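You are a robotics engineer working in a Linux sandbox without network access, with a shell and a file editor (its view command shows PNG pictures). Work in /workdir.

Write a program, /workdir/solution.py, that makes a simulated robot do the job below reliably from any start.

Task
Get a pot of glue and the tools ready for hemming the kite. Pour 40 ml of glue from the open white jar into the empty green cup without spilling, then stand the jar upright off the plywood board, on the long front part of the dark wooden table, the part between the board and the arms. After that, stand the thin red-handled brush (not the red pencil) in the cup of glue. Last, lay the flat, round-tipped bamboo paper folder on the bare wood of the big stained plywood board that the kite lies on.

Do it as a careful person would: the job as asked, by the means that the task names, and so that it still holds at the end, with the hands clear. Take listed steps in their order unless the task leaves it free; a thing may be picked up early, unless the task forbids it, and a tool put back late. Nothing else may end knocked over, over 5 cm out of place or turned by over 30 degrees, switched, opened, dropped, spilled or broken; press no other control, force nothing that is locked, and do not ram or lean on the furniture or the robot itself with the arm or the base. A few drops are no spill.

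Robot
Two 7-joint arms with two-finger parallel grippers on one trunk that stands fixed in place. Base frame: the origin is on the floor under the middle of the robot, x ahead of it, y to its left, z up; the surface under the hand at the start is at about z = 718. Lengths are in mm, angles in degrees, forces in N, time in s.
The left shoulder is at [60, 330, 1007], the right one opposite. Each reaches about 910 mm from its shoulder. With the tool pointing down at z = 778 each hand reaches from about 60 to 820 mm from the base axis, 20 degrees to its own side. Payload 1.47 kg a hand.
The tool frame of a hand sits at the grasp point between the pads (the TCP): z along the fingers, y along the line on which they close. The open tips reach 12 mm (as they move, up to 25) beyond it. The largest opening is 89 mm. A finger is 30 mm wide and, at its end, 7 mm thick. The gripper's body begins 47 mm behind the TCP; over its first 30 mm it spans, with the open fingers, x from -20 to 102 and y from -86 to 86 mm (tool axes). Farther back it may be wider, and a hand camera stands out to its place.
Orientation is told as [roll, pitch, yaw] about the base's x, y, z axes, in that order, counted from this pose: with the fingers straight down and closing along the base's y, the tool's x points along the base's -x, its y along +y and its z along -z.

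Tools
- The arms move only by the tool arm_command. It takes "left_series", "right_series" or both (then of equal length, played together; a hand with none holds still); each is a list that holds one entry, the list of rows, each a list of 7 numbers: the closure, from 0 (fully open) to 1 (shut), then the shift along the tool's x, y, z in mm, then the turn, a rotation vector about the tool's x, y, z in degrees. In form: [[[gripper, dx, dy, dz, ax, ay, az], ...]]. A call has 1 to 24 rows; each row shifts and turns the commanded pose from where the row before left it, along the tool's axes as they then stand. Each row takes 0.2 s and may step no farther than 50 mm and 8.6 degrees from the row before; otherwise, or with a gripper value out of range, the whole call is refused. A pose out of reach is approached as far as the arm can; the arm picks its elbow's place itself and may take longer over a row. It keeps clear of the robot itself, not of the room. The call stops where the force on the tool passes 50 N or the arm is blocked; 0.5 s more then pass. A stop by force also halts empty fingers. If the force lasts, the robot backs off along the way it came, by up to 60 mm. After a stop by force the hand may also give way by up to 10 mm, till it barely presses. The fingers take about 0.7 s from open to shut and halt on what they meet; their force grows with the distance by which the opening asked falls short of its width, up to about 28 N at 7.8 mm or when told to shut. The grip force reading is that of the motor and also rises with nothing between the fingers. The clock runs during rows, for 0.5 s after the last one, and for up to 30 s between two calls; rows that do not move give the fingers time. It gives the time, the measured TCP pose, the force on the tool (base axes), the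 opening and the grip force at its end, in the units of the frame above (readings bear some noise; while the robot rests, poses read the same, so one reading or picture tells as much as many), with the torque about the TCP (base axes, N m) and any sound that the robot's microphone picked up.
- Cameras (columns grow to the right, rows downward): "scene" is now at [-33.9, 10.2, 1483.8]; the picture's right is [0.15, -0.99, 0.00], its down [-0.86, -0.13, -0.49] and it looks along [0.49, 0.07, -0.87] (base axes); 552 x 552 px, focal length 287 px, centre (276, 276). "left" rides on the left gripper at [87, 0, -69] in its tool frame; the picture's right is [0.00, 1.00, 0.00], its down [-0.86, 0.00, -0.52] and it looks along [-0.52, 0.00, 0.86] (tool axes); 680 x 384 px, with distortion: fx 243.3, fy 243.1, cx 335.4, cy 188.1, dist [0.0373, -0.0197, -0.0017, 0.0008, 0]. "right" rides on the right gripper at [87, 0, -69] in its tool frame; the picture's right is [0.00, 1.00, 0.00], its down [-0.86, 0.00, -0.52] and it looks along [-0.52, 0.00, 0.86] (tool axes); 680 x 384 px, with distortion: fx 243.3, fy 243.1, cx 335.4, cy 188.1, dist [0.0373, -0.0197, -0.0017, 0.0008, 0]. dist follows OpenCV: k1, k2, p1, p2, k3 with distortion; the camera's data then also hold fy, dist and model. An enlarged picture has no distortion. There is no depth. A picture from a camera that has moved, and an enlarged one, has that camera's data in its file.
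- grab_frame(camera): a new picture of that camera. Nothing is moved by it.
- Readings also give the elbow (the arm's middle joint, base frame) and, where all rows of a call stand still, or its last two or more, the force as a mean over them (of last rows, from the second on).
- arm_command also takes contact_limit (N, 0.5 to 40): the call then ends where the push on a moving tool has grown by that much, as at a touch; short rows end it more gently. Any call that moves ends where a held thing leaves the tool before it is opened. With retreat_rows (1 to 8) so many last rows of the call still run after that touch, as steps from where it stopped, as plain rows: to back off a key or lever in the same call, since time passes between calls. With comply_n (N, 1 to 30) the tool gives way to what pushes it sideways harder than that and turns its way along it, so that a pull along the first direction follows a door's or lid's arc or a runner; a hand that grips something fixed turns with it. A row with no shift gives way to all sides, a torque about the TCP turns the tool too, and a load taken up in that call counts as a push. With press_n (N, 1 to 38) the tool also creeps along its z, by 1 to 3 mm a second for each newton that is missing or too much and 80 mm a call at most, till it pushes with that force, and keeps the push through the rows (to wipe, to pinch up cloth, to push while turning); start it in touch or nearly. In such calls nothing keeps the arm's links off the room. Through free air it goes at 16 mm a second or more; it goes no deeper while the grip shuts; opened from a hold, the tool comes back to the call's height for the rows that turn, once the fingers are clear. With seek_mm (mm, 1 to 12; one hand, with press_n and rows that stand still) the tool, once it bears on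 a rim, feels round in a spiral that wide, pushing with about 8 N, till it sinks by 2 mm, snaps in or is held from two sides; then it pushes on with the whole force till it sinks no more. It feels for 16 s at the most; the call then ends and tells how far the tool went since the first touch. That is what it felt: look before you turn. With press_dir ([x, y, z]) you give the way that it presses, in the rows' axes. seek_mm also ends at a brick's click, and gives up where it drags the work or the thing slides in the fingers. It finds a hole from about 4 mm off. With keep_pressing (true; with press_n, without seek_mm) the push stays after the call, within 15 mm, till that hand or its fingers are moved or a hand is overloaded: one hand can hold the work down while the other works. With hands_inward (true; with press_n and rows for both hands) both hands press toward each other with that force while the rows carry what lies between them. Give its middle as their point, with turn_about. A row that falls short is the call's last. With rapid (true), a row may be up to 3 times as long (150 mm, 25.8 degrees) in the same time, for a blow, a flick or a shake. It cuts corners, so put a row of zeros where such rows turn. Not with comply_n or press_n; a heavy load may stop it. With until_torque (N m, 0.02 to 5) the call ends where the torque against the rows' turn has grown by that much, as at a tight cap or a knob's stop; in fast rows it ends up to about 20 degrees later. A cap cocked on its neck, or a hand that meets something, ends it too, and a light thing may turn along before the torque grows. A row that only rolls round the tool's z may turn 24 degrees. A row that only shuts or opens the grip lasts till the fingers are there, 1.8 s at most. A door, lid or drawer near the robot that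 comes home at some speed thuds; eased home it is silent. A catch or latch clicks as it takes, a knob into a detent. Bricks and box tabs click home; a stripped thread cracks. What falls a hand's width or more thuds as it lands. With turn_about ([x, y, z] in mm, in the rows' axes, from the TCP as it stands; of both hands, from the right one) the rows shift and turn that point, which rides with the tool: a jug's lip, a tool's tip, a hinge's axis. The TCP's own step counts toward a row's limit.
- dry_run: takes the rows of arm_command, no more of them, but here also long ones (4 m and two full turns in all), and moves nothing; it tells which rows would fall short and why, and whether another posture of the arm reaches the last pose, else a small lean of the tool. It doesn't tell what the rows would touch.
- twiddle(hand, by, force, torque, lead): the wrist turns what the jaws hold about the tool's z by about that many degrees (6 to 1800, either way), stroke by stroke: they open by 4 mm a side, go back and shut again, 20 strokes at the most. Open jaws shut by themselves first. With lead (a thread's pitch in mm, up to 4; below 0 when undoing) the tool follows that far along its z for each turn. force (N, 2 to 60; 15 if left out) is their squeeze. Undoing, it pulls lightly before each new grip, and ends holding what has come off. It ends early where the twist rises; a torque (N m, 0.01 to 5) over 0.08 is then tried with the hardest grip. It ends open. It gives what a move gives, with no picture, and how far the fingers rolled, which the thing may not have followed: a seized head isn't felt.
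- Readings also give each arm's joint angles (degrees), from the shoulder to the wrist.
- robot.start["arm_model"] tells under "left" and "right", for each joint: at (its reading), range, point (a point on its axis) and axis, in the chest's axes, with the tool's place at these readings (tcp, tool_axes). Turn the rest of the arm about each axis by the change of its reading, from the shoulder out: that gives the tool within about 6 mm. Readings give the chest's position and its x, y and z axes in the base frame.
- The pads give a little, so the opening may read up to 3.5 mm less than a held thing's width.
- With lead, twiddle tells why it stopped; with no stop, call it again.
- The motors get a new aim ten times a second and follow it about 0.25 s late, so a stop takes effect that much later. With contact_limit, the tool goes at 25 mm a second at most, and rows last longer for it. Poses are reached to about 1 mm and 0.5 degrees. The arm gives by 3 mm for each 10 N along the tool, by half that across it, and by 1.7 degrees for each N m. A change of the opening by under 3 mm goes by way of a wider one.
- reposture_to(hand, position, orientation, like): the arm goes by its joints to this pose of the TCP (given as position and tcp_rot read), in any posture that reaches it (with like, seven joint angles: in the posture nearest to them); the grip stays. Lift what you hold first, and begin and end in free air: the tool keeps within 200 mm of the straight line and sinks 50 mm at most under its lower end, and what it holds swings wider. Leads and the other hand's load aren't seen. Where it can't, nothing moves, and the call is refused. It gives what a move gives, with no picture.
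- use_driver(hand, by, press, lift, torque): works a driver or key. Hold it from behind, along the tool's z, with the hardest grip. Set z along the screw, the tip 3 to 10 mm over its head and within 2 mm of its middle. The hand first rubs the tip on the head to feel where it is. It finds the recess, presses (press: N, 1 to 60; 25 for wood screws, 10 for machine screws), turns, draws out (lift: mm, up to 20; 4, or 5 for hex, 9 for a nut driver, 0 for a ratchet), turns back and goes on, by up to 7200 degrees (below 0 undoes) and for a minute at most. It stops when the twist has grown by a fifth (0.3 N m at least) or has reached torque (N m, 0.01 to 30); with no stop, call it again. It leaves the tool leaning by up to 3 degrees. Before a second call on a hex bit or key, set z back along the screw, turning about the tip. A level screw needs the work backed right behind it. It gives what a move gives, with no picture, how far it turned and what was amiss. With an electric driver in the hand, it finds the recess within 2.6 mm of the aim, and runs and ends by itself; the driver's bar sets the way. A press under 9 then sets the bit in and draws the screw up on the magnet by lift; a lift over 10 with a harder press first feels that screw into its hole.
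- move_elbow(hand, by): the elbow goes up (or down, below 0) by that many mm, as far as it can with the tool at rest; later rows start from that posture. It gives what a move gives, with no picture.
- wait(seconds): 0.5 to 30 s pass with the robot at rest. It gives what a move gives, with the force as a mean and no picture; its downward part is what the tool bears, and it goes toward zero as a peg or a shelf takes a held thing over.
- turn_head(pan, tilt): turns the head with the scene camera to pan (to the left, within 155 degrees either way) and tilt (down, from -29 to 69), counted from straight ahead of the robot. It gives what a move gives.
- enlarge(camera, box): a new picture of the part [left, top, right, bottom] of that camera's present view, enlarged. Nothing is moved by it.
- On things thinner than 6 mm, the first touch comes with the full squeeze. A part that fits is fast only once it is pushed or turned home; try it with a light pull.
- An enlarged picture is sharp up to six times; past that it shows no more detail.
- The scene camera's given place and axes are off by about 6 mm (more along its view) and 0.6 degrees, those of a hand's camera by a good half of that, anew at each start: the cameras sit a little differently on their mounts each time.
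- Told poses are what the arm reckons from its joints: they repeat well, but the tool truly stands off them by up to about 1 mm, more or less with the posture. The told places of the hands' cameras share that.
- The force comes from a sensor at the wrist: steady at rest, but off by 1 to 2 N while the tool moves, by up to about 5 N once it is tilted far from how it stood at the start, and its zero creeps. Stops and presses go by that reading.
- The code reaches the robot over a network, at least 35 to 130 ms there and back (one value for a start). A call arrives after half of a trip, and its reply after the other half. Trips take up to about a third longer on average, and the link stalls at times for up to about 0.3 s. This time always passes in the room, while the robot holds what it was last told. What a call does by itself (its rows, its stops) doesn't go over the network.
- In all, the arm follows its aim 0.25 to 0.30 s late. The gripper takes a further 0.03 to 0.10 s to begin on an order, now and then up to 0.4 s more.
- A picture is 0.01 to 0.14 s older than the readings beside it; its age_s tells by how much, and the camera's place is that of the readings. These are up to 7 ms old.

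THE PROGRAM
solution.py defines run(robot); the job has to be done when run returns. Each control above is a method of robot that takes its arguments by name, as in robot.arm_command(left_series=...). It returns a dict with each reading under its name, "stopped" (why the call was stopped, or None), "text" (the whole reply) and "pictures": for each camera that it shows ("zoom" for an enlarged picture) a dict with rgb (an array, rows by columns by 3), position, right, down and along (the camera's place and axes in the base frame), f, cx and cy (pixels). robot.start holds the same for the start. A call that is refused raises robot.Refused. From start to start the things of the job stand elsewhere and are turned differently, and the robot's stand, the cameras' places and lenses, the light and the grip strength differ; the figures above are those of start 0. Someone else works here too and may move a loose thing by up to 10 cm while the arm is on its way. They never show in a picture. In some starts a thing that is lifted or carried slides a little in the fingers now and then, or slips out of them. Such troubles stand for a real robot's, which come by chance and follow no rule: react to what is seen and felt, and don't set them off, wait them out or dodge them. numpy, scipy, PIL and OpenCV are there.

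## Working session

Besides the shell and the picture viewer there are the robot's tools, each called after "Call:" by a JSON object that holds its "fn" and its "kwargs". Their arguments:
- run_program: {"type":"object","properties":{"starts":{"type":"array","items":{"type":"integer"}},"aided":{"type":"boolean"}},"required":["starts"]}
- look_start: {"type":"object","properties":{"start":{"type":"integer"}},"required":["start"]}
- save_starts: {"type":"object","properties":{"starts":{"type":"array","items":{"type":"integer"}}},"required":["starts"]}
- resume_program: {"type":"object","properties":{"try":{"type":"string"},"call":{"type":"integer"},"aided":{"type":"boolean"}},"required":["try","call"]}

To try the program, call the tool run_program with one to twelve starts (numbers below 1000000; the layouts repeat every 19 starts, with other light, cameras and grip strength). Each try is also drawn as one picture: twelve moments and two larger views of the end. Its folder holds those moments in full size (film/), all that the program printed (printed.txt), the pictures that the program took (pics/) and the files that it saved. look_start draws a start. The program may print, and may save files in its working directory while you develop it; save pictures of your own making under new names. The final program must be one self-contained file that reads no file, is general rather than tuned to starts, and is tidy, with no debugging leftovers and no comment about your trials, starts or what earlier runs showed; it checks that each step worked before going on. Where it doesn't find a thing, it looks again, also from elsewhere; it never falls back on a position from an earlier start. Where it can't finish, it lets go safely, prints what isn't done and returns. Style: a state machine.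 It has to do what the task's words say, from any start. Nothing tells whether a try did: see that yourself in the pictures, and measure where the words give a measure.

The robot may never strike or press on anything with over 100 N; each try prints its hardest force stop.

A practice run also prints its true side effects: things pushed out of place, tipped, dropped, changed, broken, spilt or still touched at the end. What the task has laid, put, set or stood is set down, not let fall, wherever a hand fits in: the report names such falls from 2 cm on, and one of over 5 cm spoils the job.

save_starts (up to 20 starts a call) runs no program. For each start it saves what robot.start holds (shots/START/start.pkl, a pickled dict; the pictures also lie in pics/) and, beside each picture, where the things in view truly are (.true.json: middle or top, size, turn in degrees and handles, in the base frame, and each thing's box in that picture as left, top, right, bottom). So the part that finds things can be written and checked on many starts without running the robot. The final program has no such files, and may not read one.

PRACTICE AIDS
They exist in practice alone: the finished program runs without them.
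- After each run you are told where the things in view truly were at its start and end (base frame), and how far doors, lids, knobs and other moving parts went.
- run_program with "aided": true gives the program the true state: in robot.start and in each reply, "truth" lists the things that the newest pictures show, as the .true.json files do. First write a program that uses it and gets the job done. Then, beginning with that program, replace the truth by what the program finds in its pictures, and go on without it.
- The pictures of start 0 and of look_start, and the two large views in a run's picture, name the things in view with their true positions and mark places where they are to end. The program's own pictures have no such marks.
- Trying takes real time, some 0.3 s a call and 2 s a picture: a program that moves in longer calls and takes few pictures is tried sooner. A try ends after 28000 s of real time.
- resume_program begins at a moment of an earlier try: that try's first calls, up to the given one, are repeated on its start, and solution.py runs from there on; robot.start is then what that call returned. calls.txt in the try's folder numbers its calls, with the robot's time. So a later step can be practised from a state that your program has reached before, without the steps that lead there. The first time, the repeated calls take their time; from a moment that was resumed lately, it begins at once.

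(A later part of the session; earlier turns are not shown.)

View /workdir/pics/m.png

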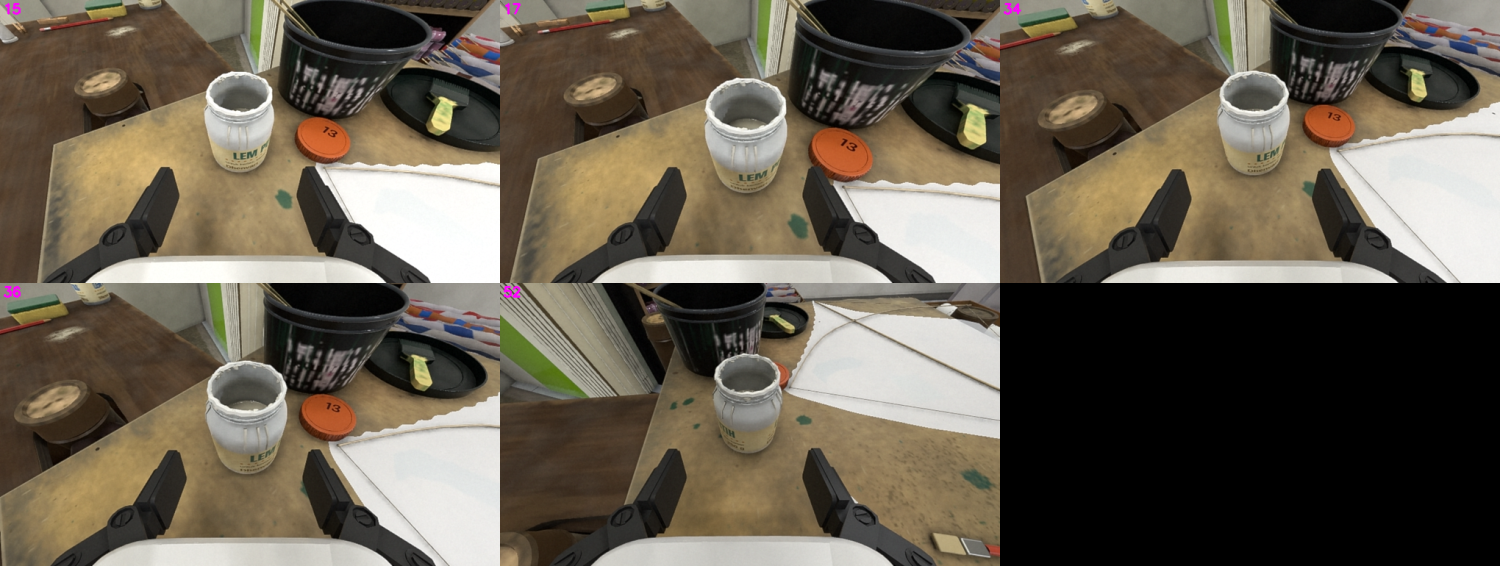

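View /workdir/pics/m2.png

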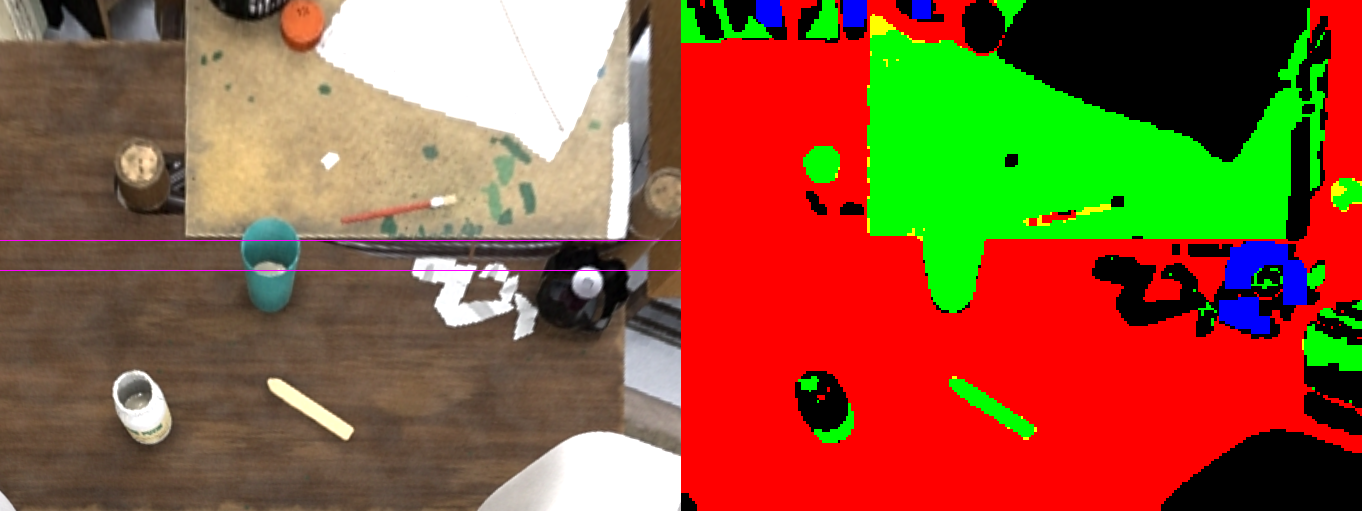

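```bash
cd /workdir/dev; ls; wc -l src/*; cat src/a_head*
```

```text
base.py
crop.py
cupfit.py
d1.py
data.py
e1.py
e2.py
e3.py
e4a.py
e5.py
e6.py
ed.py
ev.py
ev2.py
ev3.py
j1.py
j2.py
j3.py
j4.py
j5.py
j6.py
j7.py
j8.py
j9.py
jar_samples.pkl
k2.py
kin.py
lv.py
meas.py
mk.sh
mont.py
p1.py
p2.py
p3.py
p4.py
p5.py
p6.py
pic.py
s1.py
s2.py
s3.py
s4.py
s5.py
s6.py
s7.py
s8.py
src
src_v1
src_v2
src_v3
src_v4
t1.py
t2.py
t3.py
t4.py
t5.py
t6.py
t7.py
u1.py
u2.py
u3.py
w1.py
w2.py
w3.py
  199 src/a_head.py
  397 src/b_see.py
  297 src/c_arm.py
  190 src/d_plan.py
  552 src/e_job.py
   70 src/z_aided0.py
   40 src/z_exp1.py
   67 src/z_exp2.py
   30 src/z_exp3.py
   54 src/z_exp4.py
   30 src/z_exp5.py
   34 src/z_exp6.py
   42 src/z_exp7.py
   57 src/z_fault.py
   77 src/z_log.py
 2136 total
"""Pour 40 ml of glue into the cup, put the jar down, stand the brush in the cup, lay the folder on the board.

The head camera finds the things and the hand cameras confirm them from close by.  The glue is dosed
by the jar's tilt and checked by its level in the cup.  Lengths are in mm, angles in degrees.
"""
import math
from collections import Counter, namedtuple
from enum import Enum, auto
from functools import cache
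from itertools import islice, product

import cv2
import numpy as np
from scipy import ndimage
from scipy.optimize import least_squares
from scipy.spatial.transform import Rotation

TABLE_Z = 718.0
BOARD_Z = 720.0
FRONT_PART = 555.0

JAR_HEIGHT = 92.0
JAR_RADIUS = 33.5
JAR_MOUTH = 28.3
JAR_BORE = 23.7
JAR_GRIP_HEIGHT = 37.0
JAR_GRIP_DIP = 22.0

CUP_HEIGHT = 85.0
CUP_RIM = 38.3
CUP_FLOOR = 4.5
CUP_BORE_FLOOR = 29.8
CUP_BORE_TOP = 36.8

BRUSH_LENGTH = 173.0
BRUSH_HANDLE = 137.0
BRUSH_WIDTH = 7.0
BRUSH_GRIP = 36.0
BRUSH_DEPTH = 22.5

FOLDER_LENGTH = 149.0
FOLDER_WIDTH = 22.0

GLUE_ML = 40.0
DRY_TILT, FIRST_TILT, DOSE_TILT, LAST_TILT = 62.0, 78.5, 93.8, 106.0
ML_PER_DEGREE = 2.5
SECONDS_TO_FLOW, SECONDS_PER_TILT = 5.0, 1.55

FREE_Z = 960.0
CARRY_HEIGHT = 42.0
WORK_AREA = np.array([[195.0, -640.0, TABLE_Z], [960.0, 380.0, TABLE_Z]])

UP = np.array([0.0, 0.0, 1.0])
TOOL_DOWN = np.diag([-1.0, 1.0, -1.0])

Pose = namedtuple("Pose", "p R")
Thing = namedtuple("Thing", "at along", defaults=[None])
Hold = namedtuple("Hold", "point dip")


class Setback(Exception):
    """A step did not work out; the state machine decides what to try next."""

    tries = 1


class Lost(Setback):
    """A thing shows in no view, which uses up many of the step's tries."""

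    tries = 6


class Blocked(Setback):
    """A move could not be carried out, so another route should be tried."""


class NoWay(Setback):
    """No route was found for a move."""


class BadHold(Setback):
    """A thing sits in the fingers so that it cannot be used."""


class Refusal(Blocked):
    """The robot refused a call and moved nothing."""


# ---------------------------------------------------------------- geometry

def unit(v):
    return v / np.linalg.norm(v)


def level(heading):
    """The horizontal unit vector of a heading."""
    return np.array([math.cos(math.radians(heading)), math.sin(math.radians(heading)), 0.0])


def heading_of(v):
    return math.degrees(math.atan2(v[1], v[0]))


def wrap(angle):
    return (angle + 180.0) % 360.0 - 180.0


def at_height(point, z):
    return np.array([point[0], point[1], z])


def apart(a, b):
    """The horizontal distance of two points."""
    return math.hypot(a[0] - b[0], a[1] - b[1])


def tool_axes(heading, dip):
    """Fingers along `heading`, sunk by `dip`, closing horizontally, the camera on top."""
    ahead, s, c = level(heading), math.sin(math.radians(dip)), math.cos(math.radians(dip))
    x, z = ahead * s + UP * c, ahead * c - UP * s
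    return np.column_stack([x, np.cross(z, x), z])


def facing(pose):
    """The heading that `tool_axes` would take for this pose."""
    return heading_of(np.cross(UP, pose.R[:, 1]))


def dip_of(pose):
    return math.degrees(math.atan2(-pose.R[2, 2], pose.R[2, 0]))


def in_room(pose, points):
    """Points of the tool frame in the base frame."""
    return pose.p + np.asarray(points) @ pose.R.T


def in_tool(pose, points):
    return (np.asarray(points) - pose.p) @ pose.R


def turn_vector(R):
    return Rotation.from_matrix(R).as_rotvec()


def angle_between(Ra, Rb):
    return math.degrees(np.linalg.norm(turn_vector(Ra.T @ Rb)))


def shifted(pose, by):
    return Pose(pose.p + by, pose.R)


def backed_off(pose, distance):
    return shifted(pose, -distance * pose.R[:, 2])


def raised(pose, z):
    return Pose(at_height(pose.p, z), pose.R)


def subdivide(start, poses, step, turn):
    """The poses of a path from `start`, no two farther apart than `step` and `turn`."""
    path = []
    for goal in poses:
        spin = turn_vector(start.R.T @ goal.R)
        count = max(np.linalg.norm(goal.p - start.p) / step, math.degrees(np.linalg.norm(spin)) / turn)
        count = max(1, math.ceil(count - 0.02))
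        for k in np.arange(1, count + 1) / count:
            path.append(Pose(start.p + (goal.p - start.p) * k, start.R @ Rotation.from_rotvec(spin * k).as_matrix()))
        start = goal
    return path


def around(count):
    return np.linspace(0, 2 * math.pi, count, endpoint=False)


def circle(centre, radius, angles):
    """Points of a horizontal circle; radius and angles (radians) broadcast."""
    ring = np.stack([np.cos(angles), np.sin(angles), np.zeros_like(angles)], -1)
    return np.asarray(centre) + np.asarray(radius)[..., None] * ring


def square_around(centre, half):
    return np.array([centre - [half, half, 0], centre + [half, half, 0]])


def quarters(area):
    """Four overlapping parts of a rectangle."""
    size = area[1] - area[0]
    return [area[0] + size * [[x, y, 0], [x + 0.6, y + 0.6, 0]] for x, y in product((0, 0.4), repeat=2)]


def corners(area, height):
    """The corners of the box that stands on a rectangle of the table."""
    return np.array(list(product(area[:, 0], area[:, 1], (TABLE_Z, TABLE_Z + height))))
```

```bash
cd /workdir/dev; cat src/b_see*
```

```text
# ---------------------------------------------------------------- pictures

class Picture:
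    """A pinhole picture that is sampled at points of the room."""

    def __init__(self, shot):
        self.rgb = np.asarray(shot["rgb"], np.float32)
        self.position = np.array(shot["position"], float)
        self.axes = np.column_stack([shot["right"], shot["down"], shot["along"]]).astype(float)
        self.f = float(shot["f"])
        self.centre = np.array([shot["cx"], shot["cy"]], float)

    def project(self, points):
        local = (np.asarray(points) - self.position) @ self.axes
        return self.centre + self.f * local[..., :2] / np.maximum(local[..., 2:], 1.0)

    def shows(self, points):
        uv = self.project(points)
        return np.all((uv > 1) & (uv < np.array(self.rgb.shape[1::-1]) - 2), -1)

    def behind(self, point, z):
        """The point at the height z that lies in the same line of sight."""
        return self.position + (point - self.position) * (z - self.position[2]) / (point[2] - self.position[2])

    def sample(self, points):
        """The colours at a grid of points; outside the picture they are those of its border."""
        uv = np.clip(self.project(points), -9, 2000).astype(np.float32)
        return cv2.remap(self.rgb, uv, None, cv2.INTER_LINEAR, borderMode=cv2.BORDER_REPLICATE)


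def redness(rgb):
    """About 0.8 for the brush, 0.2 for wood, 0 for paper and glue, -0.8 for the cup."""
    return np.log((rgb[..., 0] + 4) / (rgb[..., 1] + 4))


def yellowness(rgb):
    """About 0.3 for wood and bamboo, 0 for paper, metal, the jar and the cup."""
    return np.log((rgb[..., 1] + 4) / (rgb[..., 2] + 4))


def paleness(rgb):
    return np.log(rgb[..., 2] + 8)


def greenness(rgb):
    """From 0 to 1: how much a colour is the cup's."""
    return np.clip((-0.1 - redness(rgb)) / 0.35, 0, 1) * np.clip((0.27 - abs(yellowness(rgb))) / 0.1, 0, 1)


def is_red(rgb):
    return (redness(rgb) > 0.5) & (yellowness(rgb) < 0.55) & (rgb[..., 0] > 30)


def grid(centre, along, halves, step):
    """A level rectangle of points: rows follow each other along `along`, columns to its left."""
    a, b = (np.arange(-round(half / step), round(half / step) + 1) * step for half in halves)
    return centre + a[:, None, None] * along + b[:, None] * np.cross(UP, along)


def chart(area, z, step):
    return grid(at_height(area.mean(0), z), level(0), (area[1] - area[0])[:2] / 2, step)


def ring_mean(image, inner, outer, step):
    reach = math.ceil(outer / step)
    radius = np.hypot(*np.mgrid[-reach:reach + 1, -reach:reach + 1]) * step
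    kernel = ((radius >= inner) & (radius <= outer)).astype(np.float32)
    return cv2.filter2D(image.astype(np.float32), -1, kernel / kernel.sum(), borderType=cv2.BORDER_CONSTANT)


def peak(score):
    return np.unravel_index(np.argmax(score), score.shape)


def steepest_rise(profiles, positions, blur):
    """Where each profile rises most steeply, and by how much it rises there."""
    slope = ndimage.gaussian_filter1d(profiles, blur, axis=1, order=1, mode="nearest")
    at = np.clip(slope.argmax(1), 1, len(positions) - 2)
    before, top, after = (slope[np.arange(len(slope)), at + k] for k in (-1, 0, 1))
    fraction = np.clip((after - before) / np.maximum(2 * (2 * top - before - after), 1e-9), -1, 1)
    return np.interp(at + fraction, np.arange(len(positions)), positions), top * blur * 2.5


def fit_circle(picture, channel, least, centre, radius, reaches):
    """Fit a level circle to the edge where the channel rises outward; give its centre and the share seen.

    The circle's distance from the camera follows from its size in the picture.
    """
    angles = around(90)
    outward = circle(np.zeros(3), 1.0, angles)
    share, expected = 0.0, np.linalg.norm(centre - picture.position)
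    for reach in reaches:
        distance = np.linalg.norm(centre - picture.position)
        radii = radius + np.linspace(-reach, reach, 41)
        points = centre + radii[:, None] * outward[:, None]
        blur = max(0.5, distance / picture.f) * 20 / reach
        edge, rise = steepest_rise(channel(picture.sample(points)), radii, min(blur, 8))
        good = (rise > least) & (abs(edge - radius) < 0.9 * reach) & picture.shows(points).all(1)
        if good.sum() < 20:
            return centre, 0.0
        found = (edge[:, None] * outward)[good, :2]

        def misfit(v):
            return np.linalg.norm(found - v[:2], axis=1) - radius - v[2]

        shift = least_squares(misfit, np.zeros(3), loss="cauchy", f_scale=0.12 * reach).x
        share = np.sum(abs(misfit(shift)) < 1.3) / len(angles)
        centre = picture.position + (centre + [*shift[:2], 0] - picture.position) * radius / (radius + shift[2])
    return centre, share * (abs(np.linalg.norm(centre - picture.position) / expected - 1) < 0.15)


# ---------------------------------------------------------------- the things

def find_rim(picture, near):
    rim, share = fit_circle(picture, lambda rgb: -greenness(rgb), 0.35, near, CUP_RIM, (9, 5, 3))
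    return rim if share > 0.3 else None


def find_cup(picture, area):
    """A green ring at the height of the rim, with no green around its far side."""
    points = chart(area, TABLE_Z + CUP_HEIGHT, 2)
    green = greenness(picture.sample(points)) * picture.shows(points)
    score = ring_mean(green, 31, 36, 2) - 0.6 * ring_mean(green, 41, 47, 2)
    best = peak(score)
    rim = find_rim(picture, points[best]) if score[best] > 0.35 else None
    return None if rim is None else Thing(picture.behind(rim, TABLE_Z + CUP_HEIGHT) - CUP_HEIGHT * UP)


def jar_likeness(picture, mouths):
    """How well a white ring around a grey hollow shows at each of the places."""
    angles = around(16)
    shape = np.vstack([circle(np.zeros(3), radius, angles) for radius in (JAR_MOUTH - 2.3, 18.0, 8.0)])
    rgb = picture.sample(mouths[:, None] + shape)
    ring, hollow = paleness(rgb[:, :16]), paleness(rgb[:, 16:32])
    tint = np.maximum(abs(redness(rgb) - 0.02) - 0.09, 0) + np.maximum(abs(yellowness(rgb) - 0.06) - 0.13, 0)
    darkness = np.maximum(np.median(ring, 1) - np.median(paleness(rgb[:, 16:]), 1) - 1.3, 0)
    return np.sort(np.clip(ring - hollow, -0.3, 0.5), 1)[:, :12].mean(1) - 5 * tint.mean(1) - darkness


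def find_jar(picture, area):
    points = chart(area, BOARD_Z + JAR_HEIGHT - 1, 2)
    rgb = picture.sample(points)
    white = (rgb[..., 2] > 95) & (yellowness(rgb) < 0.17) & (abs(redness(rgb)) < 0.17) & picture.shows(points)
    mouths = points[ring_mean(white, 23, 29, 2) > 0.6]
    if not len(mouths):
        return None
    score = np.concatenate([jar_likeness(picture, part) for part in np.array_split(mouths, 1 + len(mouths) // 20000)])
    if score.max() < 0.1:
        return None
    mouth, share = fit_circle(picture, paleness, 0.12, mouths[score.argmax()], JAR_BORE, (5, 3))
    if share < max(0.4, 0.1 / score.max()):
        return None
    return Thing(picture.behind(mouth, BOARD_Z - 1 + JAR_HEIGHT) - JAR_HEIGHT * UP)


def ferrule_likeness(picture, end, outward):
    """How well a grey ferrule and tan bristles go on from an end of the red handle."""
    def colour(ahead, aside):
        patch = grid(end + ahead * outward + aside * np.cross(UP, outward), outward, (5, 2), 1)
        return np.median(picture.sample(patch), (0, 1))

    def standing_out(ahead):
        return min(np.abs(np.log((colour(ahead, 0) + 4) / (colour(ahead, aside) + 4))).max() for aside in (-12, 12))

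    ferrule, bristles = colour(9, 0), colour(27, 0)
    grey = 0.2 - abs(yellowness(ferrule) - 0.02) - abs(redness(ferrule) - 0.02)
    tan = min(yellowness(bristles) - 0.1, redness(bristles), 0.3 - redness(bristles), paleness(bristles) - 3.8)
    return min(grey, 0.15) + min(tan, 0.05) + 0.3 * min(standing_out(9), 0.3) + 0.3 * min(standing_out(27), 0.2)


def find_brush(picture, area):
    """A thin red rod, no longer than the handle, with a ferrule and bristles at one end."""
    points = chart(area, BOARD_Z + 4, 1)
    rgb = cv2.GaussianBlur(picture.sample(points), (0, 0), 1)
    red = is_red(rgb) & picture.shows(points)
    labels, _ = ndimage.label(cv2.dilate(red.astype(np.uint8), np.ones((7, 7), np.uint8)))
    brushes = []
    for number, box in enumerate(ndimage.find_objects(labels), 1):
        rod = points[box][red[box] & (labels[box] == number)]
        if len(rod) < 120:
            continue
        middle = rod.mean(0)
        along, across, _ = np.linalg.svd(rod - middle, full_matrices=False)[2]
        low, high = np.percentile((rod - middle) @ along, [0.3, 99.7])
        if 40 < high - low < BRUSH_HANDLE + 12 and np.std((rod - middle) @ across) < 4:
            for end, outward in ((middle + high * along, along), (middle + low * along, -along)):
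                likeness = ferrule_likeness(picture, end, outward)
                if likeness > 0.05:
                    brush = Thing(end - (BRUSH_HANDLE - BRUSH_LENGTH / 2) * outward, outward)
                    brushes.append((likeness + (high - low) / 1000, brush))
    return max(brushes, key=lambda brush: brush[0])[1] if brushes else None


def best_bar(picture, area, headings, step):
    """The best match of a tan bar of the folder's size that is paler than what lies around it."""
    best, bar = -np.inf, None
    half = np.linalg.norm(area[1] - area[0]) / 2 + FOLDER_LENGTH / 2
    for heading in headings:
        points = grid(at_height(area.mean(0), BOARD_Z + 5), level(heading), (half, half), step)
        rgb = picture.sample(points)

        def mean(image, length, width):
            return cv2.blur(image, (int(width / step) // 2 * 2 + 1, int(length / step) // 2 * 2 + 1))

        def at(image, along, aside=0):
            return np.roll(image, (-round(along / step), -round(aside / step)), (0, 1))

        pale = paleness(rgb)
        inside, line, cross = mean(pale, 24, 14), mean(pale, 24, 3), mean(pale, 5, 8)
        flank = np.minimum(inside - np.maximum(at(line, 0, 14), at(line, 0, -14)), 0.6)
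        flanks = np.sort([at(flank, along) for along in (-48, -24, 0, 24, 48)], 0)
        ends = np.minimum([at(cross, way * 68) - at(cross, way * 80) for way in (-1, 1)], 0.6)
        colour = mean(rgb, 120, 12)
        tint = np.maximum(abs(yellowness(colour) - 0.27) - 0.1, 0) + np.maximum(abs(redness(colour) - 0.13) - 0.1, 0)
        sharp = mean(at(line, 0, 8) + at(line, 0, -8) - at(line, 0, 14) - at(line, 0, -14), 100, 1)
        score = 0.6 * flanks[:3].mean(0) + 0.4 * ends.mean(0) + 0.05 * sharp - 5 * tint
        within = np.all((points[..., :2] >= area[0, :2]) & (points[..., :2] <= area[1, :2]), -1)
        score[~(within & picture.shows(points))] = -np.inf
        if score.max() > best:
            best, bar = score.max(), Thing(points[peak(score)], level(heading))
    return best, bar


def find_folder(picture, area):
    _, bar = best_bar(picture, area, range(0, 180, 6), 2.8)
    if bar is None:
        return None
    score, bar = best_bar(picture, square_around(bar.at, 10), heading_of(bar.along) + np.arange(-4.5, 5, 1.5), 1)
    return bar if score > 0.42 else None


FINDERS = {"cup": find_cup, "jar": find_jar, "brush": find_brush, "folder": find_folder}


# ---------------------------------------------------------------- glue, holds and surfaces

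def cup_bore(z):
    return CUP_BORE_FLOOR + (z - CUP_FLOOR) * (CUP_BORE_TOP - CUP_BORE_FLOOR) / (CUP_HEIGHT - CUP_FLOOR)


def glue_in_cup(picture, rim):
    """The millilitres in the cup, from the height at which the pale glue meets the wall; None if unclear."""
    def wall(z, angles):
        return circle(rim, cup_bore(z), angles) + (z - CUP_HEIGHT)[..., None] * UP

    angles, heights = around(90), np.arange(-4, 40, 0.25)
    darkness = -np.log(picture.sample(wall(*np.meshgrid(heights, angles)))[..., 0] + 15)
    edge, rise = steepest_rise(darkness, heights, 4)
    found, outward = wall(edge, angles), circle(np.zeros(3), 1.0, angles)
    sight = picture.position - found
    sight /= sight[:, 2:]
    slant = cup_bore(1.0) - cup_bore(0.0) - np.sum(sight * outward, 1)
    past_rim = np.linalg.norm(found + sight * (CUP_HEIGHT - edge)[:, None] - rim, axis=1) < CUP_BORE_TOP - 2
    under_green = greenness(picture.sample(wall(edge + 35, angles)[None]))[0] > 0.3
    seen = past_rim & under_green & picture.shows(found) & (slant > 0.1)
    good = seen & (rise > 0.12) & (abs(edge - 18) < 20)
    if good.sum() < 12:
        return None

    def misfit(v):
        off = ((edge - v[0]) * slant - outward[:, :2] @ v[1:])[good] / 0.3
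        return np.r_[np.sign(off) * np.sqrt(np.log1p(off ** 2)) / 3, v[1:] / 0.25]

    z = least_squares(misfit, [np.median(edge[good]), 0, 0]).x[0]
    middle = (z + CUP_FLOOR) / 2
    covered = min(1.0, 0.2 + np.mean(edge[seen] > middle))
    return max(0.0, covered * math.pi * cup_bore(middle) ** 2 * (z - CUP_FLOOR) / 1000)


def is_brush_in_cup(picture, cup):
    """Whether the red handle shows in the cup's opening."""
    points = chart(square_around(cup.at, CUP_RIM), TABLE_Z + CUP_HEIGHT, 1)
    inside = np.linalg.norm(points[..., :2] - cup.at[:2], axis=-1) < CUP_BORE_TOP - 2
    return np.sum(is_red(picture.sample(points)) & inside) > 25


def find_held_jar(picture, pose):
    """The hold of a jar by the middle of its mouth, its axis running through the TCP; or None."""
    radii = np.array([JAR_BORE - 1.5, JAR_BORE + 1.5, JAR_MOUTH - 1.5, JAR_MOUTH + 1.5])
    rings = circle(np.zeros(3), radii[:, None], around(24)).reshape(-1, 3)

    def best(dips, asides, heights):
        options = []
        for dip in dips:
            axes = tool_axes(0, dip)
            mouths = np.array(list(product([0], asides, heights)))
            pale = paleness(picture.sample(in_room(pose, (mouths[:, None] + rings) @ axes))).reshape(-1, 4, 24)
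            edges = np.clip(pale[:, 1] - pale[:, 0], -0.2, 0.4) + np.clip(pale[:, 2] - pale[:, 3], -0.2, 0.4)
            score = edges.mean(1)
            options.append((score.max(), dip, *mouths[score.argmax(), 1:]))
        return max(options)

    _, dip, aside, height = best(JAR_GRIP_DIP + np.arange(-30, 31, 2), np.linspace(-12, 12, 15), np.arange(4, 66, 2.0))
    near = np.linspace(-2, 2, 9)
    score, dip, aside, height = best(dip + near, aside + near, height + near)
    return Hold(np.array([0, aside, height]) @ tool_axes(0, dip), dip) if score > 0.35 else None


def gap_strip(pose):
    """The strip between the finger tips along which a pinched brush runs: its x values and its points."""
    xs = np.arange(-190.0, 90.0)
    return xs, in_room(pose, [[(x, y, BRUSH_DEPTH) for y in range(-14, 15)] for x in xs])


def find_held_brush(picture, pose):
    """The hold of the brush by its tip, from where the ends of its handle show between the fingers; or None."""
    xs, strip = gap_strip(pose)
    red = (np.sum(is_red(picture.sample(strip)), 1) >= 3) & picture.shows(strip[:, 14])
    total = np.cumsum(red - 0.4)
    last = np.argmax(total - np.minimum.accumulate(total))
    first = np.argmin(total[:last + 1])
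    if last - first < 70:
        return None
    eye = in_tool(pose, picture.position)
    seen = np.array([[xs[first] + 0.5, 0, BRUSH_DEPTH], [xs[last] + 0.5, 0, BRUSH_DEPTH]]) - eye

    def along(grip, dip, distances):
        return [0, 0, BRUSH_DEPTH] + np.outer(grip - np.array(distances), tool_axes(0, dip)[2])

    grip, dip = least_squares(lambda v: np.cross(along(*v, (BRUSH_HANDLE, 0)) - eye, seen)[:, 1], [BRUSH_GRIP, 0]).x
    return Hold(along(grip, dip, [BRUSH_LENGTH])[0], dip) if 5 < grip < 58 and abs(dip) < 25 else None


def is_cup_under_brush(picture, pose):
    """Whether the cup's green shows between the fingers, beside the brush's lower part."""
    xs, strip = gap_strip(pose)
    return np.mean(greenness(picture.sample(strip[(xs > -150) & (xs < -50)])) > 0.3) > 0.03


class Surfaces:
    """Where the table and the board are bare, from a picture of the whole work area."""

    STEP = 4

    def __init__(self, picture):
        self.points = chart(WORK_AREA, TABLE_Z + 1, self.STEP)
        rgb = cv2.medianBlur(picture.sample(self.points), 3)
        red, yellow, light = redness(rgb), yellowness(rgb), rgb[..., 1]
        light = light / np.median(light[self.points[..., 0] < FRONT_PART])
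        seen = picture.shows(self.points)
        tan = seen & (red > 0) & (red < 0.5) & (yellow > 0.13) & (yellow < 0.7) & (light > 1.55)
        self.table = self.mended(seen & (red > 0.05) & (red < 0.5) & (light > 0.55) & (light < 1.6))
        self.stain = seen & (red <= 0) & (light > 0.9) & ((light < 2.4) | (yellow > 0.13))
        self.board = self.mended(tan | self.stain)
        self.black = ndimage.binary_opening(seen & (light < 0.5), np.ones((7, 7)))
        disc = (ring_mean(tan, 0, 20, self.STEP) > 0.85) & (ring_mean(self.table, 32, 44, self.STEP) > 0.75)
        discs, count = ndimage.label(disc & (self.points[..., 0] > FRONT_PART))
        self.posts = [picture.behind(self.points[discs == k + 1].mean(0), TABLE_Z + 40) for k in range(count)]

    @staticmethod
    def mended(mask):
        return ~ndimage.binary_opening(~mask, np.ones((3, 3)))

    def at(self, image, points):
        cells = (points[..., :2] - self.points[0, 0, :2]) / self.STEP
        return ndimage.map_coordinates(image.astype(float), np.moveaxis(cells, -1, 0), order=1)

    def room(self, mask, points):
        """How far the points lie inside the mask."""
        return self.at(ndimage.distance_transform_edt(np.pad(mask, 1))[1:-1, 1:-1] * self.STEP, points)

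    def columns(self):
        """The trestles' posts and black things, which may stand up from the table, as upright columns."""
        black = [(x, y, 10, TABLE_Z + 45) for x, y, _ in self.points[::5, ::5][self.black[::5, ::5]]]
        return black + [(x, y, 40, top) for x, y, top in self.posts]

    def is_on_table(self, jar):
        return jar.at[0] < FRONT_PART and self.at(self.table, circle(jar.at, JAR_RADIUS + 16, around(36))).mean() > 0.3

    def is_on_board(self, folder):
        frame = grid(folder.at, folder.along, (FOLDER_LENGTH / 2 + 8, FOLDER_WIDTH / 2 + 10), 3)
        return self.at(self.board, np.vstack([frame[0], frame[-1], frame[:, 0], frame[:, -1]])).mean() > 0.95

    def places_for_jar(self, cup, folder, side):
        """Bare places on the table's front part, beyond the cup and away from the folder; the best first."""
        def cost(place):
            crowding = max(0, 170 - apart(place, cup.at)) + (max(0, 215 - apart(place, folder.at)) if folder else 0)
            return apart(place, cup.at + [-130, -170 * side, 0]) + 5 * crowding

        places = self.points[::8, ::8].reshape(-1, 3) - UP
        free = (self.room(self.table, places) > 65) & (places[:, 0] < FRONT_PART - 65)
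        return sorted(places[free], key=cost)[:50]

    def places_on_board(self):
        """Places on the board's bare wood, well away from its edges and from what lies on it; the best first."""
        middles, options = self.points[::5, ::5].reshape(-1, 3), []
        for heading in range(0, 180, 30):
            bars = middles[:, None] + np.linspace(-0.5, 0.5, 11)[:, None] * FOLDER_LENGTH * level(heading)
            room = self.room(self.board, bars).min(1)
            stained = np.clip(35 - self.room(~self.stain, bars), 0, 25).mean(1)
            score = np.minimum(room, 55) - 2 * stained - 0.2 * np.maximum(bars[..., 0].max(1) - 740, 0)
            options += [(score[i], Thing(at_height(middles[i], BOARD_Z), level(heading))) for i in np.flatnonzero(room > 28)]
        places = []
        for _, place in sorted(options, key=lambda option: -option[0]):
            if all(apart(place.at, other.at) > 35 or place.along @ other.along < 0.99 for other in places):
                places.append(place)
        return places[:16]
```

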